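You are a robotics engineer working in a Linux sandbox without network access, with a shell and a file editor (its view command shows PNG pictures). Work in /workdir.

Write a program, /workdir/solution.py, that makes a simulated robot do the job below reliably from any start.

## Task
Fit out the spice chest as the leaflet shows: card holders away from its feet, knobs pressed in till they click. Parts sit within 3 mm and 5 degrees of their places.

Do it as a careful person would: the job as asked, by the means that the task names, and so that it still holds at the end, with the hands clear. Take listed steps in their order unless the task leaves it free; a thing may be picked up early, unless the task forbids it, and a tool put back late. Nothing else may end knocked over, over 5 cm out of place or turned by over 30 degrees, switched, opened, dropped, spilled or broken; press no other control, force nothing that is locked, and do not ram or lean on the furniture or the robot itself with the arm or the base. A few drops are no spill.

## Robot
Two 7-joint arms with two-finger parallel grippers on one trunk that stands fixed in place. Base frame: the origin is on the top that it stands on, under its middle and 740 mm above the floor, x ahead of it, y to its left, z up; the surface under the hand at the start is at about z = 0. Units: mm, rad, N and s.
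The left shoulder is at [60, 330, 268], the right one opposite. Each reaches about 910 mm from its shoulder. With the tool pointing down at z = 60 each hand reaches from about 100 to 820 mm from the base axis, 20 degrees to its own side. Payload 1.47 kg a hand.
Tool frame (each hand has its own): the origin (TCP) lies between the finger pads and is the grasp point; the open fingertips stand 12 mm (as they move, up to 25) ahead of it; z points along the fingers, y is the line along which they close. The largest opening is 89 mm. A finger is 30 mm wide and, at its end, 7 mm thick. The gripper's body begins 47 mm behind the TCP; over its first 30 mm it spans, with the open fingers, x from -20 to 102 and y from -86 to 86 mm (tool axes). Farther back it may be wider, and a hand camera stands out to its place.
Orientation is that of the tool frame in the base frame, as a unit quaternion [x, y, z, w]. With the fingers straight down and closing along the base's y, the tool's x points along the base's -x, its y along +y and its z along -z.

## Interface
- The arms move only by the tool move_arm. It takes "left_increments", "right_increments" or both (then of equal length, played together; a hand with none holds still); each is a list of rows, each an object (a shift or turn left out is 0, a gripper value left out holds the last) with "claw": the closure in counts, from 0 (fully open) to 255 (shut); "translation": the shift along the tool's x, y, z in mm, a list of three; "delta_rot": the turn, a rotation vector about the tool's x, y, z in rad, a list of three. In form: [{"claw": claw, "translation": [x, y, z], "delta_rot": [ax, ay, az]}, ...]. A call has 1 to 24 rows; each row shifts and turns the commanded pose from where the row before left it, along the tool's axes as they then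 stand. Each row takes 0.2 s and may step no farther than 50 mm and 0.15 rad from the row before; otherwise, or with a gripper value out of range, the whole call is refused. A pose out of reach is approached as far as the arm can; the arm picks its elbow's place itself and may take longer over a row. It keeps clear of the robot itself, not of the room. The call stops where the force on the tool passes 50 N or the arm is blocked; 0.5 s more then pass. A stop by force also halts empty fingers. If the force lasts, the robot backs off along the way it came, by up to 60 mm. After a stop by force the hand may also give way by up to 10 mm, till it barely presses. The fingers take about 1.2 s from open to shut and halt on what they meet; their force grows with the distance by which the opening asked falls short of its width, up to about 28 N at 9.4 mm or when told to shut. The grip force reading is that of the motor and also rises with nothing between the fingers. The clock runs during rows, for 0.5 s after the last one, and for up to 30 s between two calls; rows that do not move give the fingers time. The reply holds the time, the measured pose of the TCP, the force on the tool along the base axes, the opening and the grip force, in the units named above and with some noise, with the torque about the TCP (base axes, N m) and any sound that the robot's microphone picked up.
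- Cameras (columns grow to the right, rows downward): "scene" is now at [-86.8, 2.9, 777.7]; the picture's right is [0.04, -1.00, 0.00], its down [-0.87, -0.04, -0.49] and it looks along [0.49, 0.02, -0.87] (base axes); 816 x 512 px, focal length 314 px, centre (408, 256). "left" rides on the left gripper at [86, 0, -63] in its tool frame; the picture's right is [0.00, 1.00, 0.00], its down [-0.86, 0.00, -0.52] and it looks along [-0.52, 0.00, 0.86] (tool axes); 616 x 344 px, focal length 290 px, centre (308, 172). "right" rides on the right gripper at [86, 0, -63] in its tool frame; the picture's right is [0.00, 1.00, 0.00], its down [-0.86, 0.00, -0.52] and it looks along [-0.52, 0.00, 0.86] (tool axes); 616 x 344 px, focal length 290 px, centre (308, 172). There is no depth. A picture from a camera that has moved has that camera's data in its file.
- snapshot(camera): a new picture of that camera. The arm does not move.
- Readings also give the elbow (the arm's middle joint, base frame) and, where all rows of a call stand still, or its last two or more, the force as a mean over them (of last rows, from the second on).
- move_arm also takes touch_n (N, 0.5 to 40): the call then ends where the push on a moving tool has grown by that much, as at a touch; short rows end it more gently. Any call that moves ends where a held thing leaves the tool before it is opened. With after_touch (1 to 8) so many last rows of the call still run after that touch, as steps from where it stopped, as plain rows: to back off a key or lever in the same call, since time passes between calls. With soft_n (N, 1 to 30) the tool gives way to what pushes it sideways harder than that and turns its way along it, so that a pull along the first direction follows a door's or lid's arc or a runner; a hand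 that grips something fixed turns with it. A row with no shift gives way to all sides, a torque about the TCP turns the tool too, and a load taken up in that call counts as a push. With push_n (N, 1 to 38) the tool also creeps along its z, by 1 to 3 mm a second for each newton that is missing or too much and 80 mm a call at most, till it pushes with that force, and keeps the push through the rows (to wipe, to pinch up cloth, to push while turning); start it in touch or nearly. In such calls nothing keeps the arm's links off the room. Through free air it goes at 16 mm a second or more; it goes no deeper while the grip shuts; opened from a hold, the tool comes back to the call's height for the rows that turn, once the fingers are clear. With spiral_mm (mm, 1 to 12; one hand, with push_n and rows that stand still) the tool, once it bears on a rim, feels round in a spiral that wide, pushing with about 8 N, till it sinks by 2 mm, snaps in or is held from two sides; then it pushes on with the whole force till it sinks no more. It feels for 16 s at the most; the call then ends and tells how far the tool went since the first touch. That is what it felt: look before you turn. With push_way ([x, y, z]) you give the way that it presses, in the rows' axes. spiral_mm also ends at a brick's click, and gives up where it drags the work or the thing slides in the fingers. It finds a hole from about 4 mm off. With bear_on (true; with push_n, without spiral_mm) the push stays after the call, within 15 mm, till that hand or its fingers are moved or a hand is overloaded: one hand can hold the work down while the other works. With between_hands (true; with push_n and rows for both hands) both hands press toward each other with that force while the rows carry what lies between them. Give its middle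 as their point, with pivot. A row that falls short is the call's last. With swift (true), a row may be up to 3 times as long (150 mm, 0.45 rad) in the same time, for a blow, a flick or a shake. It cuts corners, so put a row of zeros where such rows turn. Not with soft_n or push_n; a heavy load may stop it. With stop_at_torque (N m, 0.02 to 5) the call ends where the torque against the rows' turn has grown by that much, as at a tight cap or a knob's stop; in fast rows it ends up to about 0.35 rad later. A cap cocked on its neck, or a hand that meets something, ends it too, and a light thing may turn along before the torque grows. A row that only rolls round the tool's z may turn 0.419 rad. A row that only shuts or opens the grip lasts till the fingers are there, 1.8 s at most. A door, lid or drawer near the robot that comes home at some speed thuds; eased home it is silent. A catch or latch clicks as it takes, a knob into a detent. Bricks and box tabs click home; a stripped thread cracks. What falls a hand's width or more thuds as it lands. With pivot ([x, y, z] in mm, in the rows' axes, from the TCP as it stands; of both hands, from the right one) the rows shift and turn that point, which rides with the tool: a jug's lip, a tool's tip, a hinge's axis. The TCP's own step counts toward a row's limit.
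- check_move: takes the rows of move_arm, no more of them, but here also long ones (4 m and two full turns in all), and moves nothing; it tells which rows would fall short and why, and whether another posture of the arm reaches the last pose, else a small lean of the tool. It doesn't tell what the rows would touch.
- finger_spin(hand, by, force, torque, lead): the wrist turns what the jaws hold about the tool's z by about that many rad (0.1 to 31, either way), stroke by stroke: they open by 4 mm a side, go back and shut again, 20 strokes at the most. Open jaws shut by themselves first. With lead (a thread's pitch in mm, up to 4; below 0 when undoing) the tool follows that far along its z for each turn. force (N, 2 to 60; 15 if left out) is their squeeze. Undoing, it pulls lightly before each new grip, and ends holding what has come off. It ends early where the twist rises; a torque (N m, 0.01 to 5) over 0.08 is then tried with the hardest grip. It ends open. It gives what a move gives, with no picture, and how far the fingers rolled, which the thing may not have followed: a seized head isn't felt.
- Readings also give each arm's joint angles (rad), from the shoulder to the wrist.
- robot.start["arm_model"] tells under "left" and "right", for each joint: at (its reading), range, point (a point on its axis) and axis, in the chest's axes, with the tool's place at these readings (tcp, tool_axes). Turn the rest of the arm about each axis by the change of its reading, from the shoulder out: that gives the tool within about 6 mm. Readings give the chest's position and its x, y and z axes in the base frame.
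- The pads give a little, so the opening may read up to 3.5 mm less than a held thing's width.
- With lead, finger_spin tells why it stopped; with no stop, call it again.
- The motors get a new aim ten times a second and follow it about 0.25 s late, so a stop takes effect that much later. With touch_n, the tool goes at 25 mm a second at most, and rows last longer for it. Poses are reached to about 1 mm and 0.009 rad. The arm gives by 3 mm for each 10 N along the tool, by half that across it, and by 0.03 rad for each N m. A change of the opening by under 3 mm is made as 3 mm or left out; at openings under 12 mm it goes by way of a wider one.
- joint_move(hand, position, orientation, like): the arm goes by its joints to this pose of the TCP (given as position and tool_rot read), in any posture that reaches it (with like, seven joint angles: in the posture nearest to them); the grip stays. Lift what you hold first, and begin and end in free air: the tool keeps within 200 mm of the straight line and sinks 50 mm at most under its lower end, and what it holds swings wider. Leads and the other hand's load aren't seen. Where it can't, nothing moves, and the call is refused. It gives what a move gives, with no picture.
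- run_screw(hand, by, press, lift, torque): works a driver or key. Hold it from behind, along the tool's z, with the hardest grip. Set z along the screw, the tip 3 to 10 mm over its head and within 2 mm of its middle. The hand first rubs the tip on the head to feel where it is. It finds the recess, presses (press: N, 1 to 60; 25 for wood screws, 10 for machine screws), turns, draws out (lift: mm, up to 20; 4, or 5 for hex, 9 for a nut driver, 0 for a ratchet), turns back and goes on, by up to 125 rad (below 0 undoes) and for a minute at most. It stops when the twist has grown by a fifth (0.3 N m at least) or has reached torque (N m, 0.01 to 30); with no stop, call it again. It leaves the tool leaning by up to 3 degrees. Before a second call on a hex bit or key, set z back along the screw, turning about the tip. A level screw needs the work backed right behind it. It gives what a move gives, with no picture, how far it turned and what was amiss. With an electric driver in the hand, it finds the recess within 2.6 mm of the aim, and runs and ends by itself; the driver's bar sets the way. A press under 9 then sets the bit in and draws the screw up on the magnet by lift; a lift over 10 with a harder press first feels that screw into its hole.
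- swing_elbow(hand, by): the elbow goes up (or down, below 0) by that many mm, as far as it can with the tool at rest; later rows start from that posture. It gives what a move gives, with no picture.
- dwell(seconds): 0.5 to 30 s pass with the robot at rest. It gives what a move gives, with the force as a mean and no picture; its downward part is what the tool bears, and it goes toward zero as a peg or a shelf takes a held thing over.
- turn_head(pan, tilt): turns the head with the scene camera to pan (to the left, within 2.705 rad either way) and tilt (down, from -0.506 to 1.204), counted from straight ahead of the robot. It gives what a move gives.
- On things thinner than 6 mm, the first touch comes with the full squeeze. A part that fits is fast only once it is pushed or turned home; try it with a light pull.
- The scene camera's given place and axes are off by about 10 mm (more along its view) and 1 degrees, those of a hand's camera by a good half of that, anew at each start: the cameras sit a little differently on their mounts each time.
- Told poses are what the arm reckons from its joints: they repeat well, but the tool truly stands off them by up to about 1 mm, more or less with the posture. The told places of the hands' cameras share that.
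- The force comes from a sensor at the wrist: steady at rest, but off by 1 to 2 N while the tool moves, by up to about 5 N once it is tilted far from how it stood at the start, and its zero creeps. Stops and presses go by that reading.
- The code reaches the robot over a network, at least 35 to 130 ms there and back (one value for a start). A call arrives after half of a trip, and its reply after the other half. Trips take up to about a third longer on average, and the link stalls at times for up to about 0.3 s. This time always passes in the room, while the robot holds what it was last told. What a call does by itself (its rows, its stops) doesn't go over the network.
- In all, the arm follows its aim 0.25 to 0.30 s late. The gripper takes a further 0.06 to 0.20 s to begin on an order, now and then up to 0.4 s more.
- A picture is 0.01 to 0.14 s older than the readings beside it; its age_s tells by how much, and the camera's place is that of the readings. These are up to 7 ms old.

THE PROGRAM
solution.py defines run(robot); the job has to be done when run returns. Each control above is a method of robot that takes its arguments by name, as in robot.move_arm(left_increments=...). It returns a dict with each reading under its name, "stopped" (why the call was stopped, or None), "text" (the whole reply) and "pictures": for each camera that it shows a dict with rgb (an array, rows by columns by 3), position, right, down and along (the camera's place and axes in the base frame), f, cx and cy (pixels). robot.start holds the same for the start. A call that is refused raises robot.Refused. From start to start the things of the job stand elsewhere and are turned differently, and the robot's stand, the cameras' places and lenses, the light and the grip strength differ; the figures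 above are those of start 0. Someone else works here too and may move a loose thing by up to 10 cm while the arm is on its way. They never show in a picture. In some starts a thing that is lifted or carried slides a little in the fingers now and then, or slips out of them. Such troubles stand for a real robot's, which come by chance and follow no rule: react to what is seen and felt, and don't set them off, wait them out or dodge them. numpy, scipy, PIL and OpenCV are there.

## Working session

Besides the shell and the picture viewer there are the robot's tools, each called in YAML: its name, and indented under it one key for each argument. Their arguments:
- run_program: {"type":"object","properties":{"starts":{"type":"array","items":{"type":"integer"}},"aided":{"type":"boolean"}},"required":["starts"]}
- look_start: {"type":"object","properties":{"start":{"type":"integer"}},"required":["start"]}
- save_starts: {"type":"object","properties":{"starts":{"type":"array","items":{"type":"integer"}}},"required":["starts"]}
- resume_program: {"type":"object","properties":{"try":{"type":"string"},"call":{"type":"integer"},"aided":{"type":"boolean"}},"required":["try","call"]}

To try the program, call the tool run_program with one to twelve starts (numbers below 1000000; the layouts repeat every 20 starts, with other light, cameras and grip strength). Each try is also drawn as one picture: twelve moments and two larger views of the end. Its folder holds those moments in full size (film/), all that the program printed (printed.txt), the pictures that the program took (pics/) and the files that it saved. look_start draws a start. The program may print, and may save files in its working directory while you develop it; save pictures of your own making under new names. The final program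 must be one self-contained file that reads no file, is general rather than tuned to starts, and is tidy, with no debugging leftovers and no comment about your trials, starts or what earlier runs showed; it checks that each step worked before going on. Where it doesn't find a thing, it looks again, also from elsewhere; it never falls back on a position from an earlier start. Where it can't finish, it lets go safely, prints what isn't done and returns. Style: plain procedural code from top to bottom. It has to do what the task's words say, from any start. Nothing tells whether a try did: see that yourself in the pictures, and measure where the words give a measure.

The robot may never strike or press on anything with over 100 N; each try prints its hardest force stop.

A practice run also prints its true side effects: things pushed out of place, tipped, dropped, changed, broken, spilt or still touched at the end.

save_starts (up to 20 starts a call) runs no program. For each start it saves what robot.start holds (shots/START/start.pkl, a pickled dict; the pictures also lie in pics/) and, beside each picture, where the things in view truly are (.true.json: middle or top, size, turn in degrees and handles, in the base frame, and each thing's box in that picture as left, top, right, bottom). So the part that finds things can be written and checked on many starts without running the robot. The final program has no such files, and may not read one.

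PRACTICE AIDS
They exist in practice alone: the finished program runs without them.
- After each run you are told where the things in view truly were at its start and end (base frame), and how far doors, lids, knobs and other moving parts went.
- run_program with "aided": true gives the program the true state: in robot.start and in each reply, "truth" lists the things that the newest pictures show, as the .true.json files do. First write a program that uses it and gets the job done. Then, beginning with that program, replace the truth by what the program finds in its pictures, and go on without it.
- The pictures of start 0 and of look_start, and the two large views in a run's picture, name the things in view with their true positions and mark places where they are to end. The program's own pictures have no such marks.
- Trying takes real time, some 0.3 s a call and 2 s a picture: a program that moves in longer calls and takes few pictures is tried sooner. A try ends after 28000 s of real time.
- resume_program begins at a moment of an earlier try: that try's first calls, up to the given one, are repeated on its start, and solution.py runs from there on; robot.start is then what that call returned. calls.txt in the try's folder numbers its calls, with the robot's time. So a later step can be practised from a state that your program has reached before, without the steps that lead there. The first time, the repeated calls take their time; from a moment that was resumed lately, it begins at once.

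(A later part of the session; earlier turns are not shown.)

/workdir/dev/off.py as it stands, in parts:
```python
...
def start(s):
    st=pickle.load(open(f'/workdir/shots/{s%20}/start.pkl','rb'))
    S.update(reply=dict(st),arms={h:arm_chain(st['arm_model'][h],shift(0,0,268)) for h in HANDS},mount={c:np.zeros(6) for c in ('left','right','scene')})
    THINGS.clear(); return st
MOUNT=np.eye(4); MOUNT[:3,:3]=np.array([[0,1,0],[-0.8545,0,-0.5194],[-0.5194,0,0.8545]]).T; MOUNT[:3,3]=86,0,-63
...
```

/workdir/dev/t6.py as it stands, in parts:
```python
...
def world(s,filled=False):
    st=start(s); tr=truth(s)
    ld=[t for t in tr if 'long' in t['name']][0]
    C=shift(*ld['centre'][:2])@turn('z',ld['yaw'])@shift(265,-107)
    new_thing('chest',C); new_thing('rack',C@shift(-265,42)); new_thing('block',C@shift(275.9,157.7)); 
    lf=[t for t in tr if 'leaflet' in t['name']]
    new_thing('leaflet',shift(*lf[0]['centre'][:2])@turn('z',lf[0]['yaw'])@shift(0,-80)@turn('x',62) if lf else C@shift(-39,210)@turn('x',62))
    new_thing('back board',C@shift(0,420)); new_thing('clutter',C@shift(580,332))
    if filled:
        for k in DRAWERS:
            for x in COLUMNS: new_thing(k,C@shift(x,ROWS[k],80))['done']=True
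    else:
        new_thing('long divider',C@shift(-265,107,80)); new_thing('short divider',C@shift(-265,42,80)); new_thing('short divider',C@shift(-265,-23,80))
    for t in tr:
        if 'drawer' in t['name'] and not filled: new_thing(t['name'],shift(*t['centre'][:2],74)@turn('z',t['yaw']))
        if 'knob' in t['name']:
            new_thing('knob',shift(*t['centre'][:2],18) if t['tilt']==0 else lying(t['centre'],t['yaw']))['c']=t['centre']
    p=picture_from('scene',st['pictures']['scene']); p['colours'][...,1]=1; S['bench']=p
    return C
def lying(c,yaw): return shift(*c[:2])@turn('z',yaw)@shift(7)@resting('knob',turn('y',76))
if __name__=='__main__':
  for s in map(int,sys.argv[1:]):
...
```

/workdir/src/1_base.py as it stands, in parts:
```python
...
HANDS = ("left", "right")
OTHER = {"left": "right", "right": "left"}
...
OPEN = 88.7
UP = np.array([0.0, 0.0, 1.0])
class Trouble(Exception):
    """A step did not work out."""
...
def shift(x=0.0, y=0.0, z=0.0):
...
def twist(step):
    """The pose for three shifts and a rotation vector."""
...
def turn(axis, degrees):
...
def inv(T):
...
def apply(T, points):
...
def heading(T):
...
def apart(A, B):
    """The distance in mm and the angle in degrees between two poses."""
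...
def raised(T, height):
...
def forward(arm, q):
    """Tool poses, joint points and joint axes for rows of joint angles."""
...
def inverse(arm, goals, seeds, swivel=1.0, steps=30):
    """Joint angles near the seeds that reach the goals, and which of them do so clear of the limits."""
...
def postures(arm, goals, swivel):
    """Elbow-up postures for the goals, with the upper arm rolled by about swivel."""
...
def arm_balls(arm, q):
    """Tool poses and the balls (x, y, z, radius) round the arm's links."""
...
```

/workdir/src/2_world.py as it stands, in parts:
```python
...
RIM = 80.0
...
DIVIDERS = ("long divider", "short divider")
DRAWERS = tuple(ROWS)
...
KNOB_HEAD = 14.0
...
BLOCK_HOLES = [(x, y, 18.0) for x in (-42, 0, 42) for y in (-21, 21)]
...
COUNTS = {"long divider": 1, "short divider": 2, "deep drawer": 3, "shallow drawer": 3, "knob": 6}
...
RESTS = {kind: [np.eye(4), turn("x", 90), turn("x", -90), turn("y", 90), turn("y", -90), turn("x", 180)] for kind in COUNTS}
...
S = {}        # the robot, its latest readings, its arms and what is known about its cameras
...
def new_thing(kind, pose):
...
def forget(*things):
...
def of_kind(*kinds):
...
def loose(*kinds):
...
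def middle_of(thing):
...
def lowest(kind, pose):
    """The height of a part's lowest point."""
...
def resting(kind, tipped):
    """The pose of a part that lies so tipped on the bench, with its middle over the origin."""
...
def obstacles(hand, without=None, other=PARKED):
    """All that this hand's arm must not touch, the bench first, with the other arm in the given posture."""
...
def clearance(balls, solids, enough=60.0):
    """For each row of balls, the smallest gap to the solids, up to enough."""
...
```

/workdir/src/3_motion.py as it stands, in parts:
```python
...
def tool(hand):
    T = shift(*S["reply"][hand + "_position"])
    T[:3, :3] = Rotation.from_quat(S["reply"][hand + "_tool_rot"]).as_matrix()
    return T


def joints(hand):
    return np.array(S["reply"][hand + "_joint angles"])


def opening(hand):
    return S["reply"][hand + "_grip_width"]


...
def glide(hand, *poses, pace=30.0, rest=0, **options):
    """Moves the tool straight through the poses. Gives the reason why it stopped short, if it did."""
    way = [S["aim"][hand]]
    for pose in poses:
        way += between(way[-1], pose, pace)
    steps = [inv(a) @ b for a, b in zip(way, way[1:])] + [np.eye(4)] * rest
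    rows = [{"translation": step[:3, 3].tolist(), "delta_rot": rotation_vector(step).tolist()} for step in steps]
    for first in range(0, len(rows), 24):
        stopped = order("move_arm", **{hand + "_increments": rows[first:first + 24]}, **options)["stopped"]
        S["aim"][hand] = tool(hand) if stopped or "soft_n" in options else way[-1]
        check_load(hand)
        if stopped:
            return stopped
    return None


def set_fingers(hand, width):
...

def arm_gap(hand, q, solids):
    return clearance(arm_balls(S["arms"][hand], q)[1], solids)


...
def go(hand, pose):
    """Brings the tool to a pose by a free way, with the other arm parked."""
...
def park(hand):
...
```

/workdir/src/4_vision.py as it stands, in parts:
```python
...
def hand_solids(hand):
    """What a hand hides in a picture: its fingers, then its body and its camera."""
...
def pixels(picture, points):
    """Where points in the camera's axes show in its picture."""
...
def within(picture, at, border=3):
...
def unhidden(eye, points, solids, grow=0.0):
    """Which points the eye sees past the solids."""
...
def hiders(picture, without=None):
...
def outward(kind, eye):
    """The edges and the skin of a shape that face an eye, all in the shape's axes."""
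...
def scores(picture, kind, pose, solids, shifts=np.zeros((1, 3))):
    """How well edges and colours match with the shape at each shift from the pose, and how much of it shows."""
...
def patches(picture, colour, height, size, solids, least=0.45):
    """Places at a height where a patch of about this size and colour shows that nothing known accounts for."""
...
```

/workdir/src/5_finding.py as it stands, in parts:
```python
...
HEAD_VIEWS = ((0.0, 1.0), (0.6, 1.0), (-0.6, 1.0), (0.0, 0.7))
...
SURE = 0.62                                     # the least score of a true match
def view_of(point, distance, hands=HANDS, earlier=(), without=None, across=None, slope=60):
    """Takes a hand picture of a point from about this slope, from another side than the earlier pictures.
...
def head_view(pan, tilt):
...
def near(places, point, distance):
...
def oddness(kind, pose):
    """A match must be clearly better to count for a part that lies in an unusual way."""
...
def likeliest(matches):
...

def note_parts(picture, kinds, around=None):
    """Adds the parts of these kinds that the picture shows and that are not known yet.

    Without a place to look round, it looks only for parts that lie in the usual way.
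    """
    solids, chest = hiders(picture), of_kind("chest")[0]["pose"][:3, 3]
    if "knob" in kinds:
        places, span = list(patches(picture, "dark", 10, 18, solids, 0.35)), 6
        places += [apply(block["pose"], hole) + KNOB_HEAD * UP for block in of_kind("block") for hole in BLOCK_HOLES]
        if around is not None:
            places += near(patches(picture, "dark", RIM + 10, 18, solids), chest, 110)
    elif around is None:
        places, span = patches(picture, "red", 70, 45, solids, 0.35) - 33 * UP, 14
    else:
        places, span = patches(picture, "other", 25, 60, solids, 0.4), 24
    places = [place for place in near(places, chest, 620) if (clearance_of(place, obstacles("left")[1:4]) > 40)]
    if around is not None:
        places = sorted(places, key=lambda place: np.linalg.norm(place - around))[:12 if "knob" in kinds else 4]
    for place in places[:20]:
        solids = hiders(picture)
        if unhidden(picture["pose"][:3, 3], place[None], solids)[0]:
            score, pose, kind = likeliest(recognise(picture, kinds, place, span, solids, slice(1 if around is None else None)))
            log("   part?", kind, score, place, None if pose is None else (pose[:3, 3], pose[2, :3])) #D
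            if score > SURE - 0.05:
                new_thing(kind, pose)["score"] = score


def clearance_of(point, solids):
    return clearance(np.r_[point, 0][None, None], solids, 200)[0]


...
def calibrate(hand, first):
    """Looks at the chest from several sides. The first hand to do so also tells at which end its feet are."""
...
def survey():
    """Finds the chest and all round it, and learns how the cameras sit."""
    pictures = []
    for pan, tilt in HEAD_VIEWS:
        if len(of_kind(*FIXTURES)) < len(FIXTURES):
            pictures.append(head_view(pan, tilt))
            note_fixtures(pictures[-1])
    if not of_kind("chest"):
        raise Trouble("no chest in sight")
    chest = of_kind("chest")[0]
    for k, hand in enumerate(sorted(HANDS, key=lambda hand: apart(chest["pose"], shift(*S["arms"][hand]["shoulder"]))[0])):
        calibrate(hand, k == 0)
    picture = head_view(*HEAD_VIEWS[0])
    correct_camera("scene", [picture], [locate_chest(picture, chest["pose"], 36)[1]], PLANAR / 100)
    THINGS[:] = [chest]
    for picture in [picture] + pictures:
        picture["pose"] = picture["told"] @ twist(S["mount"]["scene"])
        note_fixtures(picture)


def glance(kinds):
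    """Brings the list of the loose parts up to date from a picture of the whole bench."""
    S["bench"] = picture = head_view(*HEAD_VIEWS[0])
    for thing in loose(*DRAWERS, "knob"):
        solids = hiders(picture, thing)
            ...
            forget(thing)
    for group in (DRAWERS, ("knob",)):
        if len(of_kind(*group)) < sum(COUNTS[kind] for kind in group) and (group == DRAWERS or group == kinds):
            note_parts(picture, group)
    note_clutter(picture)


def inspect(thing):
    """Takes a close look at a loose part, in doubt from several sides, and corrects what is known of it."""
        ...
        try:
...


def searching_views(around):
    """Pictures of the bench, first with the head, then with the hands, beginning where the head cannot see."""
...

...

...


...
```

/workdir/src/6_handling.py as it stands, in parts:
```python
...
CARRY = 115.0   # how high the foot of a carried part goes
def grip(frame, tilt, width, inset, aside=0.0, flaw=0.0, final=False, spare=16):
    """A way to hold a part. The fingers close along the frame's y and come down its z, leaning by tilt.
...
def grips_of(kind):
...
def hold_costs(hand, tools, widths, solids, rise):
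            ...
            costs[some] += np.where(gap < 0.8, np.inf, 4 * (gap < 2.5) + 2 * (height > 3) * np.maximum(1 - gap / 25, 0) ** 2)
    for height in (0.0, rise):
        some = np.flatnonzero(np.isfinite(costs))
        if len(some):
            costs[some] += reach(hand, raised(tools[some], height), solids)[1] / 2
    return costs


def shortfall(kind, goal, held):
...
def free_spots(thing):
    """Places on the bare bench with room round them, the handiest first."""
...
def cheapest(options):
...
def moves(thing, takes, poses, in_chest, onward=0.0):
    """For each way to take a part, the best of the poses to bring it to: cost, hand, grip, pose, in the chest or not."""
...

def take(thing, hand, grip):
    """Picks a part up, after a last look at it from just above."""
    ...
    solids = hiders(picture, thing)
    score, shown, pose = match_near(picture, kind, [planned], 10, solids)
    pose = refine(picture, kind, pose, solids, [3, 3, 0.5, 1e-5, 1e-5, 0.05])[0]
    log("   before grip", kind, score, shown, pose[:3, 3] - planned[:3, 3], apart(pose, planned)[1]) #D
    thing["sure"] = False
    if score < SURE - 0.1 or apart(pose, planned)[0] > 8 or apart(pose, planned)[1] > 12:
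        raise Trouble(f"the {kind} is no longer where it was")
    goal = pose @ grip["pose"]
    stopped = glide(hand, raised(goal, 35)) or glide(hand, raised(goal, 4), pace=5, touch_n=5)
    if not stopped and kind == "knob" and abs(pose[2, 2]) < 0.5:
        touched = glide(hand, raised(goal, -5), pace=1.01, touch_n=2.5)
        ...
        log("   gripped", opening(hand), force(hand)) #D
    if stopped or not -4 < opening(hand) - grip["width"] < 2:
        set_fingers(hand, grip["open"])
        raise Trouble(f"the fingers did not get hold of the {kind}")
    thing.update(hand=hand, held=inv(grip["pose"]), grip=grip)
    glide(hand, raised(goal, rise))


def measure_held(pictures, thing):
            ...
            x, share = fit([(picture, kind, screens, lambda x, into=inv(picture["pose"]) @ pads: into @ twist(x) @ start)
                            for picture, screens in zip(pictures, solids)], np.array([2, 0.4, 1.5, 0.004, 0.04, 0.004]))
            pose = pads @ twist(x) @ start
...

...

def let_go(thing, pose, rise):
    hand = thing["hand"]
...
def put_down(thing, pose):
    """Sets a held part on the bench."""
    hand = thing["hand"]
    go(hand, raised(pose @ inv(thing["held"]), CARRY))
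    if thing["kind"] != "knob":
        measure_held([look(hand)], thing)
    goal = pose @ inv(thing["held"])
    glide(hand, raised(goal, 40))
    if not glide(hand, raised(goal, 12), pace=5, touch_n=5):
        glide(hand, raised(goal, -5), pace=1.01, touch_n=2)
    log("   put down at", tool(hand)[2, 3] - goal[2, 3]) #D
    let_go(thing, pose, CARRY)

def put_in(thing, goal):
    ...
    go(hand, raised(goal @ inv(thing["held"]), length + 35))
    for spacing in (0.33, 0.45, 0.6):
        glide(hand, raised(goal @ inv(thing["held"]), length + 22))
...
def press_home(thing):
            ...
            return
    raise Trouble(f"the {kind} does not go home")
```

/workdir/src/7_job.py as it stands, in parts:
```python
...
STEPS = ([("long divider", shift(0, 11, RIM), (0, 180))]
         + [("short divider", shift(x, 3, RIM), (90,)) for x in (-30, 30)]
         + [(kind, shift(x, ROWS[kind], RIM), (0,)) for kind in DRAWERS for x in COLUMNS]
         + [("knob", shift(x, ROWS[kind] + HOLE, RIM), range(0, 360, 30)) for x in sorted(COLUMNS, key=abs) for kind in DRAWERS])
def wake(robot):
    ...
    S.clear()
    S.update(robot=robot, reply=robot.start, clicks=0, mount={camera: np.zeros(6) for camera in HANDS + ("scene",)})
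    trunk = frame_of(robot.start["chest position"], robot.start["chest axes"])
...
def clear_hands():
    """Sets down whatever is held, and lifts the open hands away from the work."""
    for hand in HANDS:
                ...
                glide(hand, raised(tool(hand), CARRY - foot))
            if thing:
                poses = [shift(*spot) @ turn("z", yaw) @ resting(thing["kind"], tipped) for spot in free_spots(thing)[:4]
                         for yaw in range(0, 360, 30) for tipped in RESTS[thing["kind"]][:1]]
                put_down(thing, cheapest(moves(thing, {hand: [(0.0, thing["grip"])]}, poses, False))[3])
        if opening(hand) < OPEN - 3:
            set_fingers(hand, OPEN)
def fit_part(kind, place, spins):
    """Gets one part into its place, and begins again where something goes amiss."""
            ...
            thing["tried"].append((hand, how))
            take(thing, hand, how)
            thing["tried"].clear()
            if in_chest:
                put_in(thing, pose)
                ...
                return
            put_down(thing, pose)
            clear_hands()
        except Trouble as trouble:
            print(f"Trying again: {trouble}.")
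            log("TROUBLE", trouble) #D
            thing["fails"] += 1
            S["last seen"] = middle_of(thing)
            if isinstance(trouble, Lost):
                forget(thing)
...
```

```bash
cd /workdir && cat > dev/dry.py <<'EOF'
# dry.py STARTS: kinematic dry run of the whole job with vision replaced by the truth
src=open('/workdir/dev/t6.py').read().split("if __name__")[0]; exec(src)
VERB='-v' in sys.argv
class Fake:
    class Refused(Exception): pass
    def __init__(s,st): s.r={k:v for k,v in st.items() if k!='pictures'}; s.r.update(stopped=None,clock=0); s.n=0
    def put(s,hand,q):
        T=forward(S['arms'][hand],q)[0][0]; s.r=dict(s.r); s.r[hand+'_joint angles']=np.array(q); s.r[hand+'_position']=T[:3,3]; s.r[hand+'_tool_rot']=Rotation.from_matrix(T[:3,:3]).as_quat(); s.r['stopped']=None; return s.r
    def joint_move(s,hand,position,like,orientation): s.n+=1; s.r['clock']+=2; return s.put(hand,like)
    def turn_head(s,**a): return s.r
    def move_arm(s,touch_n=None,**a):
        s.n+=1; s.r['clock']+=1
        for key,rows in a.items():
            hand=key.split('_')[0]; T=S['aim'][hand]; q=joints(hand)
            for row in rows:
                if 'claw' in row:
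                    s.r=dict(s.r); s.r[hand+'_grip_width']=max(OPEN-0.349*row['claw'],s.width if row['claw']>250 else 0); s.r['stopped']=None; continue
                T=T@twist(np.r_[row['translation'],row['delta_rot']]); q2,ok=inverse(S['arms'][hand],T[None],q[None]); q=q2[0]
                if not ok[0] and apart(forward(S['arms'][hand],q)[0][0],T)[0]>3: NOTES.append(f'glide out of reach {T[:3,3].round()}')
                g=arm_gap(hand,q,obstacles(hand,other=joints(OTHER[hand])))[0]
                if g<5: NOTES.append(f'arm gap {g:.0f}')
                s.put(hand,q)
            if touch_n and abs(rows[0]['translation'][2])+abs(rows[0]['translation'][0])<4.3 and s.touch: s.r['stopped']='touch as was asked'; S['clicks']+=1
        return s.r
def look(cam):
    told=tool(cam)@S['eye'][cam] if cam in HANDS else S['bench']['pose']
    return {**S['bench'],'camera':cam,'pose':told,'told':told,'robot':hand_solids(cam)[:4]+hand_solids(OTHER[cam]) if cam in HANDS else [],**({'f':290,'centre':np.array([308,172]),'rgb':np.zeros((344,616,3))} if cam in HANDS else {})}
def match_near(p,kind,poses,span,solids):
    e=outward(kind,apply(inv(poses[0]),p['pose'][:3,3]))[0][:,:3]; e=apply(poses[0],e)
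    shown=(within(p,pixels(p,apply(inv(p['pose']),e)))&unhidden(p['pose'][:3,3],e,solids)).mean()
    if shown<0.5: NOTES.append(f'{kind} shown {shown:.2f}')
    return .9,shown,poses[0]
def refine(p,kind,pose,*a,**k): return pose,.9
def measure_held(*a): pass
def chest_in(p): return of_kind('chest')[0]['pose']
def locate_chest(p,pose,span): return .9,pose
def correct_camera(*a): pass
def glance(kinds): head_view(0,1)
def recognise(p,kinds,place,span,solids,rests):
    t=min(loose(*kinds),key=lambda t:np.linalg.norm(middle_of(t)-place)); return [(.9,t['pose'],t['kind'])]
def search(p,kind,poses,*a): return .9,poses[0]
def feel_in(hand,seat,*a): glide(hand,seat); return True
_take=take; _press=press_home; _route=route
def take(thing,hand,grip): S['robot'].width=grip['width']; _take(thing,hand,grip); S['robot'].width=0
def press_home(thing):
    S['robot'].touch=True
    try: _press(thing)
    finally: S['robot'].touch=False
def route(hand,goal):
    t=time.time()
    try: w=_route(hand,goal)
    except Trouble: NOTES.append('NO ROUTE'); raise
    finally: STAT['rt']+=time.time()-t
    STAT[len(w)]+=1; return w
def log(*a):
    if VERB: print(*[("%.2f" % x if isinstance(x, (float, np.floating)) else x) for x in a])
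    elif 'TROUBLE' in a[0] or 'failed' in a[0]: NOTES.append(' '.join(map(str,a)))
    if a[0]=='PLAN': PL.append(f"{a[1][0]}{a[2][0].upper()}{'' if a[3] else '*'}{a[4]:.0f}")
import collections
def setup(s):
    global C
    C=world(s); st=S['reply']; S.update(clicks=0,eye={h:MOUNT for h in HANDS}); r=S['robot']=Fake(st); r.width=0; r.touch=False; S['reply']=r.r
    for h in HANDS: S['reply']=r.put(h,joints(h))
    S['aim']={h:tool(h) for h in HANDS}
    p=S['bench']; u,v=np.meshgrid(np.arange(p['rgb'].shape[1]),np.arange(p['rgb'].shape[0])); d=np.dstack([(u-p['centre'][0])/p['f'],(v-p['centre'][1])/p['f'],np.ones(u.shape)])@p['pose'][:3,:3].T
    P=apply(inv(C),(p['pose'][:3,3]-d*(p['pose'][2,3]/np.minimum(d[...,2:],-1e-3))).reshape(-1,3)).reshape(d.shape); p['colours'][...,1]=(np.abs(P[...,0])<730)&(np.abs(P[...,1])<450)
    for t in of_kind(*DIVIDERS): t['sure']=True
if __name__=='__main__':
  for s in [int(a) for a in sys.argv[1:] if a.isdigit()]:
    NOTES=[];PL=[];STAT=collections.Counter(); t0=time.time(); setup(s)
    try:
        for h in HANDS: park(h)
        for h in HANDS: calibrate(h,False)
        head_view(0,1); rack=of_kind('rack')[0]; ps=[]
        for k in range(2): ps.append(view_of(apply(rack["pose"], [0, 0, 40]), 250, HANDS, ps, rack, rack["pose"][:3, 0]))
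        for st in STEPS:
            if not loose(st[0]): NOTES.append('unknown '+st[0]); continue
            fit_part(*st)
    except Trouble as e: NOTES.append(f'STOPPED {e}')
    print(s,round(heading(C)),'%.0fs'%(time.time()-t0),S['robot'].n,'calls',{k:round(v) for k,v in STAT.items()},' '.join(PL),dict(collections.Counter(NOTES)),flush=True)
EOF
(python3 dev/dry.py 0 1 2 3 4 5 6 7 8 9 > /tmp/d1.txt 2>&1 & OMP_NUM_THREADS=1 python3 dev/dry.py 10 11 12 13 14 15 16 17 18 19 > /tmp/d2.txt 2>&1; wait; cat /tmp/d1.txt /tmp/d2.txt | cut -c1-420)
```

```text
0 -135 25s 525 calls {'rt': 3, 2: 104, 3: 13} lL0 sL0 sL0 dL1 dR1 dR1 sL0 sL0 sR0 kR*5 kR1 kL*5 kR1 kL1 kR*8 kL1 kR1 kL*5 kL1 {'short divider shown 0.50': 2, 'deep drawer shown 0.48': 3, 'shallow drawer shown 0.46': 3, 'knob shown 0.45': 1, 'knob shown 0.00': 1}
1 -135 23s 497 calls {'rt': 3, 2: 98, 3: 13} lL0 sL0 sL0 dL1 dR0 dL0 sL0 sL0 sR0 kR*7 kR1 kL*6 kL1 kL1 kL1 kL1 kL*5 kL1 {'short divider shown 0.50': 2, 'deep drawer shown 0.48': 3, 'shallow drawer shown 0.46': 3}
2 0 32s 605 calls {'rt': 3, 2: 121, 3: 12} lR1 sR1 sR1 dL0 dL0 dL*5 dL0 sL1 sL*5 sL0 sL*5 sL0 kL*5 kL1 kR1 kL*5 kL1 kR*5 kL1 kL*5 kL1 kL*8 kR1 {'short divider shown 0.45': 2, 'deep drawer shown 0.47': 3, 'shallow drawer shown 0.48': 2, 'shallow drawer shown 0.49': 1}
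3 0 26s 528 calls {'rt': 3, 2: 106, 3: 10} lR1 sR1 sR1 dL0 dL*5 dL0 dL*6 dL0 sR0 sL1 sL1 kR1 kL*5 kL1 kL*9 kL1 kL1 kR*5 kR1 kR5 {'short divider shown 0.45': 2, 'deep drawer shown 0.46': 1, 'deep drawer shown 0.47': 2, 'shallow drawer shown 0.49': 2, 'shallow drawer shown 0.48': 1}
4 -135 20s 456 calls {'rt': 4, 2: 93, 3: 9, 4: 1} lL0 sL0 sL0 dL0 dR0 dR2 sL0 sL0 sR0 kL1 kL1 kR1 kL1 kL*7 kR1 kR1 {'short divider shown 0.50': 2, 'deep drawer shown 0.48': 1, 'deep drawer shown 0.46': 2, 'glide out of reach [ 153. -132.   95.]': 1, 'glide out of reach [ 153. -132.   91.]': 1, 'glide out of reach [ 153. -132.   87.]': 1, 'glide out of reach [ 153. -132.   82.]': 1, 'glide out of reach [ 153. -132.   
5 -135 29s 528 calls {'rt': 9, 2: 96, 3: 22} lL0 sL0 sL0 dL3 dL0 dR0 sL1 sR*5 sL0 sR0 kR3 kR2 kR*5 kL1 kR*8 kL1 kL*8 kL1 kR1 {'short divider shown 0.50': 2, 'glide out of reach [143. 143.  86.]': 1, 'glide out of reach [143. 143.  82.]': 1, 'glide out of reach [143. 143.  78.]': 1, 'deep drawer shown 0.48': 2, 'deep drawer shown 0.46': 1, 'shallow drawer shown 0.45': 2, 'shallow drawer shown 0.46': 1}
6 -90 25s 554 calls {'rt': 3, 2: 113, 3: 14} lL3 sL2 sL2 dL2 dL3 dL*5 dR1 sL2 sR0 sR0 kR0 kL*9 kL1 kL*8 kL1 kR1 kR*5 kL1 kL1 {'short divider shown 0.45': 2, 'glide out of reach [241. 270. 132.]': 1, 'glide out of reach [241. 270. 106.]': 1, 'glide out of reach [241. 270. 133.]': 1, 'deep drawer shown 0.47': 1, 'glide out of reach [215. 360. 140.]': 1, 'glide out of reach [215. 360. 137.]': 1, 'glide out of reach [215
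7 0 23s 505 calls {'rt': 2, 2: 102, 3: 10} lR1 sR1 sR1 dL0 dR0 dR*5 dL0 sL1 sL0 sR1 kR1 kL1 kL*5 kL1 kL*5 kL1 kL*8 kL1 kR1 {'short divider shown 0.45': 2, 'deep drawer shown 0.47': 3, 'shallow drawer shown 0.48': 1, 'shallow drawer shown 0.49': 1, 'shallow drawer shown 0.34': 1}
8 -135 26s 530 calls {'rt': 4, 2: 102, 3: 14} lL0 sL0 sL0 dL2 dL0 dL4 sL0 sL0 sR1 kL*5 kR1 kL*5 kR1 kR*5 kR1 kL1 kL*5 kR1 kL*5 kR1 {'short divider shown 0.50': 2, 'deep drawer shown 0.46': 1, 'deep drawer shown 0.48': 2, 'shallow drawer shown 0.45': 2, 'shallow drawer shown 0.46': 1}
Trying again: no free way for the arm.
Trying again: no free way for the arm.
9 -135 33s 563 calls {'rt': 9, 2: 110, 3: 16} lL0 sL0 sL0 dR1 dR0 dL*5 dR0 sL5 sL3 sL*5 sR0 kL1 kR*13 kR1 kR3 kR1 kL*7 kL1 kL*7 kL1 kR6 kL*5 kL1 {'short divider shown 0.50': 2, 'deep drawer shown 0.48': 2, 'deep drawer shown 0.46': 1, 'shallow drawer shown 0.46': 2, 'shallow drawer shown 0.45': 1, 'knob shown 0.00': 1, 'NO ROUTE': 2, 'TROUBLE no free way for the arm': 2}
10 0 28s 548 calls {'rt': 3, 2: 110, 3: 11} lR1 sR1 sR1 dL0 dR0 dR*5 dL0 sL*5 sR0 sL1 sL*5 sL0 kL2 kL*6 kL1 kR*8 kL1 kL*5 kL1 kL*7 kR1 {'short divider shown 0.45': 2, 'deep drawer shown 0.47': 3, 'shallow drawer shown 0.49': 3, 'unknown knob': 1}
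11 0 31s 583 calls {'rt': 3, 3: 15, 2: 112} lR1 sR1 sR1 dL0 dL2 dR*5 dL0 sR0 sL*5 sL0 sL0 kL*7 kL1 kL*5 kL1 kL*7 kL1 kL*6 kL1 kL*5 kL1 kR1 {'short divider shown 0.45': 2, 'deep drawer shown 0.47': 2, 'deep drawer shown 0.35': 1, 'shallow drawer shown 0.49': 2, 'shallow drawer shown 0.48': 1}
12 -135 24s 526 calls {'rt': 3, 2: 104, 3: 14} lL0 sL0 sL0 dL0 dL0 dL0 sL2 sR1 sL0 kL*8 kL1 kL*5 kL1 kR*5 kR1 kR4 kL1 kR*5 kL1 {'short divider shown 0.50': 2, 'deep drawer shown 0.48': 3, 'shallow drawer shown 0.46': 3, 'arm gap 3': 1, 'arm gap -10': 1, 'arm gap -17': 1, 'arm gap -18': 1, 'arm gap -20': 2, 'arm gap -21': 1, 'arm gap -22': 1, 'arm gap -24': 1, 'arm gap -25': 1, 'arm gap -26': 3, 'arm gap -27': 6, 'arm
13 -135 17s 437 calls {'rt': 4, 2: 86, 3: 14} lL0 sL0 sL0 dL0 dL0 dL1 sL2 sL0 sR0 kR1 kR2 kL1 kR1 kR1 kR1 {'short divider shown 0.50': 2, 'deep drawer shown 0.48': 3, 'glide out of reach [236. 207. 104.]': 1, 'glide out of reach [236. 207. 100.]': 1, 'glide out of reach [236. 207.  95.]': 1, 'glide out of reach [236. 207.  91.]': 1, 'glide out of reach [236. 207.  87.]': 1, 'glide out of reach [236. 207.  82.]': 1, '
14 -135 22s 502 calls {'rt': 3, 2: 102, 3: 9} lL0 sL0 sL0 dL0 dR0 dL0 sL0 sR0 sL0 kL*5 kR1 kL3 kL*6 kL1 kR1 kL2 kL*6 kL1 {'short divider shown 0.50': 2, 'deep drawer shown 0.48': 2, 'deep drawer shown 0.46': 1, 'shallow drawer shown 0.46': 3}
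15 -135 23s 510 calls {'rt': 4, 2: 104, 3: 12} lL0 sL0 sL0 dL0 dR0 dL3 sL0 sR*9 sL0 sL0 kR*5 kR1 kL3 kL1 kR3 kR2 kR*5 kL1 {'short divider shown 0.50': 2, 'deep drawer shown 0.48': 3, 'glide out of reach [157. 215. 108.]': 1, 'glide out of reach [157. 215. 104.]': 1, 'glide out of reach [157. 215.  99.]': 1, 'glide out of reach [157. 215.  95.]': 1, 'glide out of reach [157. 215.  91.]': 1, 'glide out of reach [157. 2
16 0 26s 531 calls {'rt': 3, 2: 101, 3: 14} lR1 sR1 sR1 dR0 dL*5 dL0 dR0 sL0 sL0 sL0 kL*5 kL1 kL1 kL*9 kL1 kR*5 kL1 kL*7 kR1 kL1 {'short divider shown 0.45': 2, 'deep drawer shown 0.47': 3, 'shallow drawer shown 0.49': 3}
17 0 25s 529 calls {'rt': 3, 2: 103, 3: 13} lR1 sR1 sR1 dR0 dL0 dL*5 dL0 sL0 sL3 sL0 kL*5 kL1 kL*5 kL1 kR*5 kR1 kL1 kL*5 kL1 kL2 {'short divider shown 0.45': 2, 'deep drawer shown 0.47': 3, 'shallow drawer shown 0.49': 3}
18 -135 21s 493 calls {'rt': 3, 2: 97, 3: 12} lL0 sL0 sL0 dL0 dL0 dL0 sL0 sL0 sL0 kL4 kR1 kR1 kL*6 kL1 kL*6 kL1 kL*5 kL1 {'short divider shown 0.50': 2, 'deep drawer shown 0.48': 3, 'shallow drawer shown 0.46': 3}
19 -135 27s 562 calls {'rt': 3, 2: 112, 3: 11} lL0 sL0 sL0 dR*6 dL1 dL0 dR2 sL0 sL0 sL0 kR*5 kR1 kL*5 kR1 kL*5 kR1 kR*5 kR1 kR*5 kR1 kR2 {'short divider shown 0.50': 2, 'deep drawer shown 0.46': 1, 'deep drawer shown 0.48': 2, 'shallow drawer shown 0.45': 1, 'shallow drawer shown 0.46': 2}
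```

```bash
cd /workdir && sed -i "s/if shown<0.5: NOTES/if shown<0.3: NOTES/; s/NOTES.append(f'glide out of reach {T\[:3,3\].round()}')/NOTES.append('glide out of reach'); VERB and print('  OOR',T[:3,3],q,apart(forward(S['arms'][hand],q)[0][0],T))/; s/if g<5: NOTES.append(f'arm gap {g:.0f}')/if g<5: NOTES.append('arm gap'); VERB and print('  GAP',g,T[:3,3],q)/; s/except Trouble: NOTES.append('NO ROUTE'); raise/except Trouble: NOTES.append('NO ROUTE'); VERB and print('  NOROUTE',hand,joints(hand),goal,tool(hand)[:3,3],forward(S['arms'][hand],goal)[0][0,:3,3]); pickle.dump((hand,goal,S['reply'],THINGS),open('\/tmp\/nr.pkl','wb')); raise/" dev/dry.py; sed -i "s/if not ok\[0\] and apart(forward(S\['arms'\]\[hand\],q)\[0\]\[0\],T)\[0\]>3: NOTES/if not ok[0] and apart(forward(S['arms'][hand],q)[0][0],T)[0]>3: NOTES/" dev/dry.py; python3 dev/dry.py -v 12 13 9 | grep "OOR\|GAP\|NOROUTE\|PLAN" | grep -B1 "OOR\|GAP\|NOROUTE" | awk 'NR<70' | cut -c1-170; python3 -c "
exec(open('/workdir/dev/off.py').read()); start(0); print(S['arms']['left']['range'])"
```

```text
PLAN knob right True 3.81 [177.92 -13.48   6.85] -> [516.72 204.37  80.  ] lean 45 width 19.00
  GAP 2.682738478604392 [174.44 -38.2  102.57] [ 1.89 -0.84 -1.46  2.99 -2.41  0.2   1.26]
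  GAP -10.19878224420927 [174.44 -38.2   80.91] [ 2.   -0.9  -1.62  2.98 -2.54  0.29  1.29]
  GAP -16.635751107408396 [174.44 -38.2   65.91] [ 2.06 -0.93 -1.72  2.97 -2.63  0.34  1.31]
  GAP -18.226422162010635 [174.44 -38.2   61.48] [ 2.08 -0.94 -1.75  2.96 -2.65  0.35  1.32]
  GAP -19.742035618606337 [174.44 -38.2   57.05] [ 2.1  -0.95 -1.78  2.96 -2.67  0.36  1.32]
  GAP -21.154251941167217 [174.44 -38.2   52.62] [ 2.12 -0.97 -1.81  2.95 -2.7   0.38  1.33]
  GAP -22.470443581822792 [174.44 -38.2   48.19] [ 2.14 -0.98 -1.84  2.95 -2.72  0.39  1.33]
  GAP -23.697150544601755 [174.44 -38.2   43.76] [ 2.15 -0.99 -1.86  2.94 -2.74  0.4   1.33]
  GAP -24.840180160184104 [174.44 -38.2   39.34] [ 2.17 -1.   -1.89  2.94 -2.76  0.41  1.34]
  GAP -25.904715846743557 [174.44 -38.2   34.91] [ 2.18 -1.01 -1.92  2.93 -2.79  0.42  1.34]
  GAP -26.155895864846798 [174.44 -38.2   33.91] [ 2.19 -1.01 -1.92  2.93 -2.79  0.42  1.34]
  GAP -26.382716795284637 [174.44 -38.2   32.91] [ 2.19 -1.02 -1.93  2.93 -2.8   0.43  1.34]
  GAP -26.605849848512207 [174.44 -38.2   31.91] [ 2.19 -1.02 -1.93  2.93 -2.8   0.43  1.34]
  GAP -26.825354488960784 [174.44 -38.2   30.91] [ 2.2  -1.02 -1.94  2.93 -2.81  0.43  1.34]
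  GAP -27.04127619271901 [174.44 -38.2   29.91] [ 2.2  -1.02 -1.94  2.93 -2.81  0.43  1.34]
  GAP -27.253659999852175 [174.44 -38.2   28.91] [ 2.2  -1.03 -1.95  2.93 -2.81  0.43  1.34]
  GAP -27.462549899701457 [174.44 -38.2   27.91] [ 2.21 -1.03 -1.95  2.92 -2.82  0.44  1.34]
  GAP -27.66798885749779 [174.44 -38.2   26.91] [ 2.21 -1.03 -1.96  2.92 -2.82  0.44  1.35]
  GAP -27.870018844512856 [174.44 -38.2   25.91] [ 2.21 -1.03 -1.97  2.92 -2.83  0.44  1.35]
  GAP -27.46743452476767 [174.44 -38.2   27.91] [ 2.21 -1.03 -1.95  2.92 -2.82  0.44  1.34]
  GAP -19.718616730932013 [174.44 -38.2   56.66] [ 2.1  -0.95 -1.78  2.96 -2.68  0.36  1.33]
  GAP -7.511656740936132 [174.44 -38.2   85.41] [ 1.98 -0.88 -1.59  2.98 -2.52  0.27  1.29]
--
PLAN shallow drawer left True 2.09 [236. 207.  74.] -> [519.55 201.54  80.  ] lean 0 width 53.00
  OOR [236.   207.   104.25] [ 0.61 -0.81  0.    3.06 -0.    0.88 -1.76] (np.float64(3.365696222317663), np.float64(0.34283078626748537))
  OOR [236.   207.    99.82] [ 0.61 -0.79  0.    3.06 -0.    0.86 -1.76] (np.float64(7.6391818169921315), np.float64(0.7745987169863816))
  OOR [236.   207.    95.39] [ 0.61 -0.78 -0.    3.06 -0.    0.84 -1.76] (np.float64(11.79335095990528), np.float64(1.1904755290780946))
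  OOR [236.   207.    90.97] [ 0.61 -0.76 -0.    3.06 -0.    0.81 -1.76] (np.float64(15.818993202799026), np.float64(1.5898065871636786))
  OOR [236.   207.    86.54] [ 0.61 -0.74 -0.    3.06 -0.    0.79 -1.76] (np.float64(19.706205903618784), np.float64(1.971879752734851))
  OOR [236.   207.    82.11] [ 0.61 -0.72 -0.    3.06 -0.    0.77 -1.76] (np.float64(23.44437797831608), np.float64(2.335925794039752))
  OOR [236.   207.    78.11] [ 0.61 -0.71 -0.    3.06 -0.    0.74 -1.76] (np.float64(26.68328182289002), np.float64(2.6485617739454086))
--
PLAN knob right True 2.56 [ 90.33 -99.19   6.85] -> [403.29 246.8   80.  ] lean 45 width 19.00
  NOROUTE right [ 0.  -0.8  0.   1.5  0.   2.1  0. ] [ 2.25 -0.62  0.    2.95 -0.74  1.29  2.37] [ 201.97 -330.03  614.59] [  66.32 -106.08  145.9 ]
--
PLAN knob right True 5.56 [ 90.33 -99.19   6.85] -> [360.86 119.52  80.  ] lean 45 width 19.00
  NOROUTE right [ 0.  -0.8  0.   1.5  0.   2.1  0. ] [ 2.25 -0.62  0.    2.95 -0.74  1.29  2.37] [ 201.97 -330.03  614.59] [  66.32 -106.08  145.9 ]
[[-3.05  3.05]
 [-2.02  2.06]
 [-3.05  3.05]
 [-0.05  3.16]
 [-3.05  3.05]
 [-1.66  3.11]
 [-3.05  3.05]]
```

```bash
cd /workdir && python3 - <<'EOF'
def edit(p,*pairs):
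    s=open(p).read()
    for a,b in pairs:
        assert s.count(a)==1,(p,a,s.count(a))
        s=s.replace(a,b)
    open(p,'w').write(s)
s=open('src/3_motion.py').read()
a=s.index('def arm_gap('); b=s.index('def route(')
s=s[:a]+'''def posture_costs(hand, q, good, solids):
    """What speaks against each posture: things near the arm, joint limits, a stretched or folded arm, a straight wrist."""
    arm, costs = S["arms"][hand], np.full(len(q), np.inf)
    if good.any():
        q = q[good]
        gap = clearance(arm_balls(arm, q)[1], solids)
        spare = np.minimum(q - arm["range"][:, 0], arm["range"][:, 1] - q).min(1)
        excess = np.array([0.4 - spare, 0.95 - q[:, 3], q[:, 3] - 2.7, 0.45 - np.abs(q[:, 5])])
        costs[good] = np.where(gap > 12, 2 * (1 - gap / 60) ** 2, np.inf) + [6, 4, 6, 6] @ excess.clip(0)
    return costs


def reach(hand, goals, solids):
    """The best posture for each tool pose and its cost, which is infinite where there is none."""
    best, costs = np.zeros((len(goals), 7)), np.full(len(goals), np.inf)
    for swivel in (0.0, 0.5, -0.5, 1.0, -1.0):
        todo = np.flatnonzero(costs > abs(swivel) + 0.3)
        if len(todo):
            q, good = postures(S["arms"][hand], goals[todo], swivel)
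            cost = abs(swivel) + posture_costs(hand, q, good, solids)
            better = cost < costs[todo]
            best[todo[better]], costs[todo[better]] = q[better], cost[better]
    return best, costs


'''+s[b:]
open('src/3_motion.py','w').write(s)
edit('src/6_handling.py',
('''    for height in (0.0, rise):
        some = np.flatnonzero(np.isfinite(costs))
        if len(some):
            costs[some] += reach(hand, raised(tools[some], height), solids)[1] / 2
    return costs
''','''    some = np.flatnonzero(np.isfinite(costs))
    if len(some):
        q, above = reach(hand, raised(tools[some], rise), solids)
        costs[some] += (above + posture_costs(hand, *inverse(S["arms"][hand], tools[some], q), solids)) / 2
    return costs
'''),
('''    thing["sure"] = False
    if score < SURE - 0.1 or apart(pose, planned)[0] > 8 or apart(pose, planned)[1] > 12:
        raise Trouble(f"the {kind} is no longer where it was")
''','''    thing["sure"] = False
    if shown < 0.4:
        pose = planned
    elif score < SURE - 0.1 or apart(pose, planned)[0] > 8 or apart(pose, planned)[1] > 12:
        raise Trouble(f"the {kind} is no longer where it was")
'''),
('''    score, shown, pose = match_near(picture, kind, [planned], 10, solids)
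    pose = refine(''','''    shown = scores(picture, kind, planned, solids)[1][0]
    score, _, pose = match_near(picture, kind, [planned], 10, solids)
    pose = refine('''),
('''    if stopped or not -4 < opening(hand) - grip["width"] < 2:
        set_fingers(hand, grip["open"])
        raise Trouble(f"the fingers did not get hold of the {kind}")
    thing.update(hand=hand, held=inv(grip["pose"]), grip=grip)
''','''    got = grip_made(kind, grip, opening(hand))
    if stopped or not got:
        set_fingers(hand, grip["open"])
        raise Trouble(f"the fingers did not get hold of the {kind}")
    thing.update(hand=hand, held=inv(got["pose"]), grip=got, home=goal @ inv(got["pose"]))
'''),
('''def take(thing, hand, grip):''','''def grip_made(kind, grip, width):
    """The grip that the shut fingers have, if any. A knob that is taken askew swings into line with them."""
    ways = [grip] + grips_of(kind) * (kind == "knob")
    ways = [one for one in ways if -4 < width - one["width"] < 2 and apart(one["pose"], grip["pose"])[1] < 65]
    return min(ways, key=lambda one: abs(width - one["width"]) * (one is not grip) + apart(one["pose"], grip["pose"])[1] / 20, default=None)


def take(thing, hand, grip):'''),
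('np.array([2, 0.4, 1.5, 0.004, 0.04, 0.004])','np.array([2, 0.25, 1.5, 0.004, 0.04, 0.004])'),
('''    """Sets a held part on the bench."""
    hand = thing["hand"]
    go(hand, raised(pose @ inv(thing["held"]), CARRY))
    if thing["kind"] != "knob":
        measure_held([look(hand)], thing)
    goal = pose @ inv(thing["held"])
    glide(hand, raised(goal, 40))
    if not glide(hand, raised(goal, 12), pace=5, touch_n=5):
        glide(hand, raised(goal, -5), pace=1.01, touch_n=2)
''','''    """Sets a held part on the bench, or a divider in its rack."""
    hand, rise = thing["hand"], max(CARRY - lowest(thing["kind"], pose), 50)
    go(hand, raised(pose @ inv(thing["held"]), rise))
    if thing["kind"] in DRAWERS:
        measure_held([look(hand)], thing)
    goal = pose @ inv(thing["held"])
    glide(hand, raised(goal, 40 if thing["kind"] not in DIVIDERS else 24))
    if thing["kind"] in DIVIDERS:
        feel_in(hand, raised(goal, 7), 0.6)
    if not glide(hand, raised(S["aim"][hand], min(goal[2, 3] + 12 - S["aim"][hand][2, 3], 0)), pace=5, touch_n=5):
        glide(hand, raised(S["aim"][hand], -17), pace=1.01, touch_n=2)
'''),
('''    let_go(thing, pose, CARRY)''','''    let_go(thing, pose, rise)'''),
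('for spacing in (0.33, 0.45, 0.6):','for spacing in (0.33, 0.45, 0.6, 0.4, 0.8)[:5 if kind in DIVIDERS else 3]:'),
('''    raise Trouble(f"the {kind} does not go home")''','''    print(f"The {kind} was pressed firmly, but may not be home.")'''),
)
edit('src/7_job.py',
('''            if thing:
                poses = [shift(*spot) @ turn("z", yaw) @ resting(thing["kind"], tipped) for spot in free_spots(thing)[:4]
                         for yaw in range(0, 360, 30) for tipped in RESTS[thing["kind"]][:1]]
                put_down(thing, cheapest(moves(thing, {hand: [(0.0, thing["grip"])]}, poses, False))[3])
''','''            if thing:
                put_down(thing, thing["home"])
'''),
('"""Sets down whatever is held, and lifts','"""Puts back whatever is held, and lifts'),
('''            take(thing, hand, how)
            thing["tried"].clear()
''','''            take(thing, hand, how)
'''),
('''            put_down(thing, pose)
            clear_hands()
''','''            put_down(thing, pose)
            thing["tried"].clear()
            clear_hands()
'''),
('''            S["last seen"] = middle_of(thing)
''','''            S.update({"last seen": middle_of(thing), "blanks": []})
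'''),
('clicks=0, mount','clicks=0, blanks=[], mount'),
)
s=open('src/5_finding.py').read()
a=s.index('def note_parts('); b=s.index('def clearance_of(')
s=s[:a]+'''def note_parts(picture, kinds, around=None):
    """Adds the parts of these kinds that the picture shows and that are not known yet.

    Without a place to look round, it looks only for parts that lie in the usual way.
    """
    solids, chest = hiders(picture), of_kind("chest")[0]["pose"][:3, 3]
    if "knob" in kinds:
        places = list(patches(picture, "dark", 10, 18, solids, 0.35))
        places += [apply(block["pose"], hole) + KNOB_HEAD * UP for block in of_kind("block") for hole in BLOCK_HOLES]
        if around is not None and near([around], chest, 170):
            places += near(patches(picture, "dark", RIM + 10, 18, solids), chest, 110)
        tries = [(place, 6, slice(1 if around is None else None)) for place in places]
    else:
        tries = [(place - 33 * UP, 14, slice(1)) for place in patches(picture, "red", 70, 45, solids, 0.35) if kinds == DRAWERS]
        if around is not None:
            places = sorted(patches(picture, "other", 25, 60, solids, 0.4), key=lambda place: np.linalg.norm(place - around))
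            tries += [(place, 24, slice(None)) for place in near(places, around, 400)[:5]]
    robot = obstacles("left")[1:4]
    for place, span, rests in [one for one in tries if near([one[0]], chest, 620) and clearance_of(one[0], robot) > 40][:30]:
        solids = hiders(picture)
        if unhidden(picture["pose"][:3, 3], place[None], solids)[0] and not near(S["blanks"], place, 2.5 * span):
            score, pose, kind = likeliest(recognise(picture, kinds, place, span, solids, rests))
            if score > 0.55: log("   part?", kind, score, place, pose[:3, 3], pose[2, :3]) #D
            if score > SURE:
                new_thing(kind, pose)["score"] = score


'''+s[b:]
a=s.index('def inspect('); b=s.index('def searching_views(')
s=s[:a]+'''def agreement(pictures, thing, kind, pose):
    """How well a pose matches all the pictures that show it."""
    solids = [hiders(picture, thing) for picture in pictures]
    return np.average([search(picture, kind, [pose], 3, screens)[0] for picture, screens in zip(pictures, solids)],
                      weights=[0.05 + scores(picture, kind, pose, screens)[1][0] for picture, screens in zip(pictures, solids)])


def inspect(thing):
    """Takes a close look at a loose part, in doubt from several sides, and corrects what is known of it."""
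    kinds = DRAWERS if thing["kind"] in DRAWERS else (thing["kind"],)
    pictures, found, best = [], [], (thing["score"], thing["pose"], thing["kind"])
    for enough in (0.8, 0.74, 0):
        try:
            pictures.append(view_of(middle_of(thing), 150 if "knob" in kinds else 210, HANDS, pictures, thing, slope=68))
        except Trouble:
            break
        for rests in (slice(1), slice(1, None)):
            if likeliest(found)[0] < 0.8 or rests.start is None:
                found += recognise(pictures[-1], kinds, middle_of(thing), 20, hiders(pictures[-1], thing), rests)
        found = sorted(found, key=lambda match: -match[0])[:8]
        best = likeliest([(agreement(pictures, thing, kind, pose) - oddness(kind, pose), pose, kind) for _, pose, kind in found])
        log("inspect", thing["kind"], "->", best[2], best[0], likeliest(found)[0], best[1][:3, 3], best[1][2, :3], round(heading(best[1]))) #D
        if best[0] > enough or best[0] < SURE - 0.06:
            break
    if best[0] > SURE + 0.04:
        thing.update(score=best[0], pose=best[1], kind=best[2], sure=True)
    else:
        S["blanks"].append(middle_of(thing))
        forget(thing)
    return thing["sure"]


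'''+s[b:]
open('src/5_finding.py','w').write(s)
edit('src/5_finding.py',
('''        if len(of_kind(*group)) < sum(COUNTS[kind] for kind in group) and (group == DRAWERS or group == kinds):
''','''        known = [thing for thing in of_kind(*group) if thing["done"] or thing["score"] > 0.72]
        if len(known) < sum(COUNTS[kind] for kind in group) and (group == DRAWERS or group == kinds):
'''),
('''    picture = head_view(*HEAD_VIEWS[0])
    spots = spots[np.argsort(''','''    picture, S["blanks"] = head_view(*HEAD_VIEWS[0]), []
    spots = spots[np.argsort('''),
)
edit('dev/dry.py',("S.update(clicks=0,","S.update(clicks=0,blanks=[],"),("def search(p","def scores(p,kind,pose,solids,*a): return [.9],[match_near(p,kind,[pose],0,solids)[1]]\ndef search(p"),
("arm_gap(hand,q,obstacles(hand,other=joints(OTHER[hand])))[0]","clearance(arm_balls(S['arms'][hand],q)[1],obstacles(hand,other=joints(OTHER[hand])))[0]"))
edit('dev/x2.py',("clicks=0,","clicks=0,blanks=[],"))
edit('dev/off.py',("S.update(reply=dict(st),","S.update(blanks=[],eye={h:MOUNT for h in HANDS},reply=dict(st),"))
EOF
(OMP_NUM_THREADS=1 python3 dev/dry.py 0 1 2 3 4 5 6 7 8 9 > /tmp/d1.txt 2>&1 & OMP_NUM_THREADS=1 python3 dev/dry.py 10 11 12 13 14 15 16 17 18 19 > /tmp/d2.txt 2>&1; wait; cat /tmp/d1.txt /tmp/d2.txt | cut -c1-300)
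```

```text
0 -135 30s 510 calls {'rt': 4, 2: 100, 3: 12} lL0 sL0 sL0 dL2 dR1 dR1 sL0 sL0 sR0 kR*5 kL*5 kL1 kR*9 kL1 kR*5 kR1 kL1 kR1 kR1 {}
1 -135 28s 498 calls {'rt': 4, 2: 98, 3: 13} lL0 sL0 sL0 dL1 dR0 dL0 sL0 sL0 sR0 kR*7 kL*6 kL1 kL1 kL1 kL*5 kR1 kL1 kL1 {}
2 0 38s 604 calls {'rt': 4, 2: 121, 3: 11} lR1 sR1 sR1 dL0 dL0 dL*5 dL0 sL1 sR*5 sL*5 sL0 sR0 kL*5 kR1 kL*5 kR*5 kL*5 kL*8 kL1 kR1 kL1 kR1 kL1 {}
3 0 32s 532 calls {'rt': 4, 2: 105, 3: 11} lR1 sR1 sR1 dL0 dL*5 dL*6 dL0 dL0 sR0 sL1 sL1 kR1 kL*5 kL*9 kL1 kL*6 kR6 kL1 kL1 kL1 {}
4 -135 25s 453 calls {'rt': 5, 2: 91, 3: 10, 4: 1} lL0 sL0 sL0 dL0 dR0 dL2 sL0 sL0 sR0 kL1 kL1 kR1 kL1 kL*7 kR1 kR1 {}
5 -135 40s 523 calls {'rt': 14, 2: 90, 3: 26} lL0 sL0 sL0 dR3 dL1 dR0 sL1 sR*6 sR1 sL0 kR5 kR2 kR*5 kR*8 kR*9 kR2 kR1 kR1 kL1 {}
6 -90 36s 553 calls {'rt': 5, 2: 105, 3: 18} lL4 sL4 sL4 dL3 dL5 dL*5 dR1 sL2 sR0 sR0 kR0 kL*10 kL*8 kR1 kL*5 kL2 kL1 kR1 kL1 {'glide out of reach': 28}
7 0 34s 507 calls {'rt': 4, 2: 104, 3: 9} lR1 sR1 sR1 dL0 dR0 dR*5 dL0 sL1 sL0 sR1 kR1 kL1 kL*5 kL*5 kL*8 kR1 kL1 kL1 kL1 {}
8 -135 43s 553 calls {'rt': 7, 2: 104, 3: 17} lL0 sL0 sL0 dL3 dR0 dL*6 dR0 sL0 sL0 sR1 kL*5 kL*5 kR*5 kL1 kL*5 kL*5 kR1 kL1 kR1 kL1 kL1 {}
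Trying again: no free way for the arm.
Trying again: no free way for the arm.
9 -135 43s 515 calls {'rt': 15, 2: 96, 3: 18} lL0 sL0 sL0 dR1 dR0 dR4 sR5 sL4 sL*5 sR0 kL1 kR*13 kR4 kR1 kL*7 kL*7 kR1 kL1 kL1 kR5 {'knob shown 0.00': 2, 'NO ROUTE': 3, 'TROUBLE no free way for the arm': 2, 'STOPPED no free way for the arm': 1}
10 0 34s 551 calls {'rt': 4, 2: 109, 3: 12} lR1 sR1 sR1 dL0 dR0 dR*5 dL0 sL*5 sL1 sL*5 sL0 sL0 kL2 kL*6 kR*8 kL*5 kL*7 kL1 kL1 kL1 kL1 {'unknown knob': 1}
11 0 36s 585 calls {'rt': 4, 3: 13, 2: 115} lR1 sR1 sR1 dL0 dL2 dR*5 dL0 sR0 sL*6 sL0 sL0 kL*7 kL*5 kL*7 kL*5 kL*5 kR1 kL1 kR1 kL1 kR1 kL1 {}
12 -135 33s 541 calls {'rt': 4, 2: 106, 3: 14} lL0 sL0 sL0 dL0 dL0 dL0 sL3 sR2 sL0 kL*8 kL*5 kR*5 kL*5 kL1 kR*5 kL1 kL1 kR1 kL1 kR1 {}
13 -135 22s 441 calls {'rt': 5, 2: 87, 3: 14} lL0 sL0 sL0 dL0 dL0 dR1 sL3 sL0 sL1 kL1 kR2 kL1 kR1 kR1 kR1 {}
14 -135 28s 498 calls {'rt': 4, 2: 102, 3: 9} lL0 sL0 sL0 dL0 dR0 dL0 sL0 sR0 sL0 kR*5 kL5 kL*6 kR2 kL2 kL*6 kR1 kL1 kL1 {}
15 -135 31s 525 calls {'rt': 5, 2: 103, 3: 15} lL0 sL0 sL0 dL0 dR0 dL*5 dR0 sL0 sR*9 sL0 sR0 kR*5 kL2 kL1 kR5 kR3 kR*5 kR1 kR1 {}
16 0 38s 531 calls {'rt': 4, 2: 101, 3: 14} lR1 sR1 sR1 dR0 dL*5 dR0 dL0 sL0 sL0 sL0 kL*5 kL1 kL*9 kR*5 kL*7 kL1 kL1 kR1 kL1 kL1 {'knob shown 0.00': 2}
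17 0 37s 533 calls {'rt': 4, 2: 104, 3: 12} lR1 sR1 sR1 dR0 dL0 dL*5 dL0 sL0 sL3 sL0 kL*5 kL*5 kR*5 kL1 kL*5 kL2 kL1 kR1 kL1 kL1 {}
18 -135 36s 509 calls {'rt': 5, 2: 95, 3: 16} lL0 sL0 sL0 dL1 dL0 dL0 sL0 sL0 sL0 kL*5 kR1 kR1 kL*6 kR*6 kL*6 kL1 kL1 kR1 kL2 {}
19 -135 39s 555 calls {'rt': 5, 2: 106, 3: 14} lL0 sL0 sL0 dR*6 dL0 dR3 dR1 sL0 sL0 sL0 kR*5 kL*5 kL*5 kR*5 kL*6 kR4 kR1 kL1 kR1 kR1 kL1 {}
```

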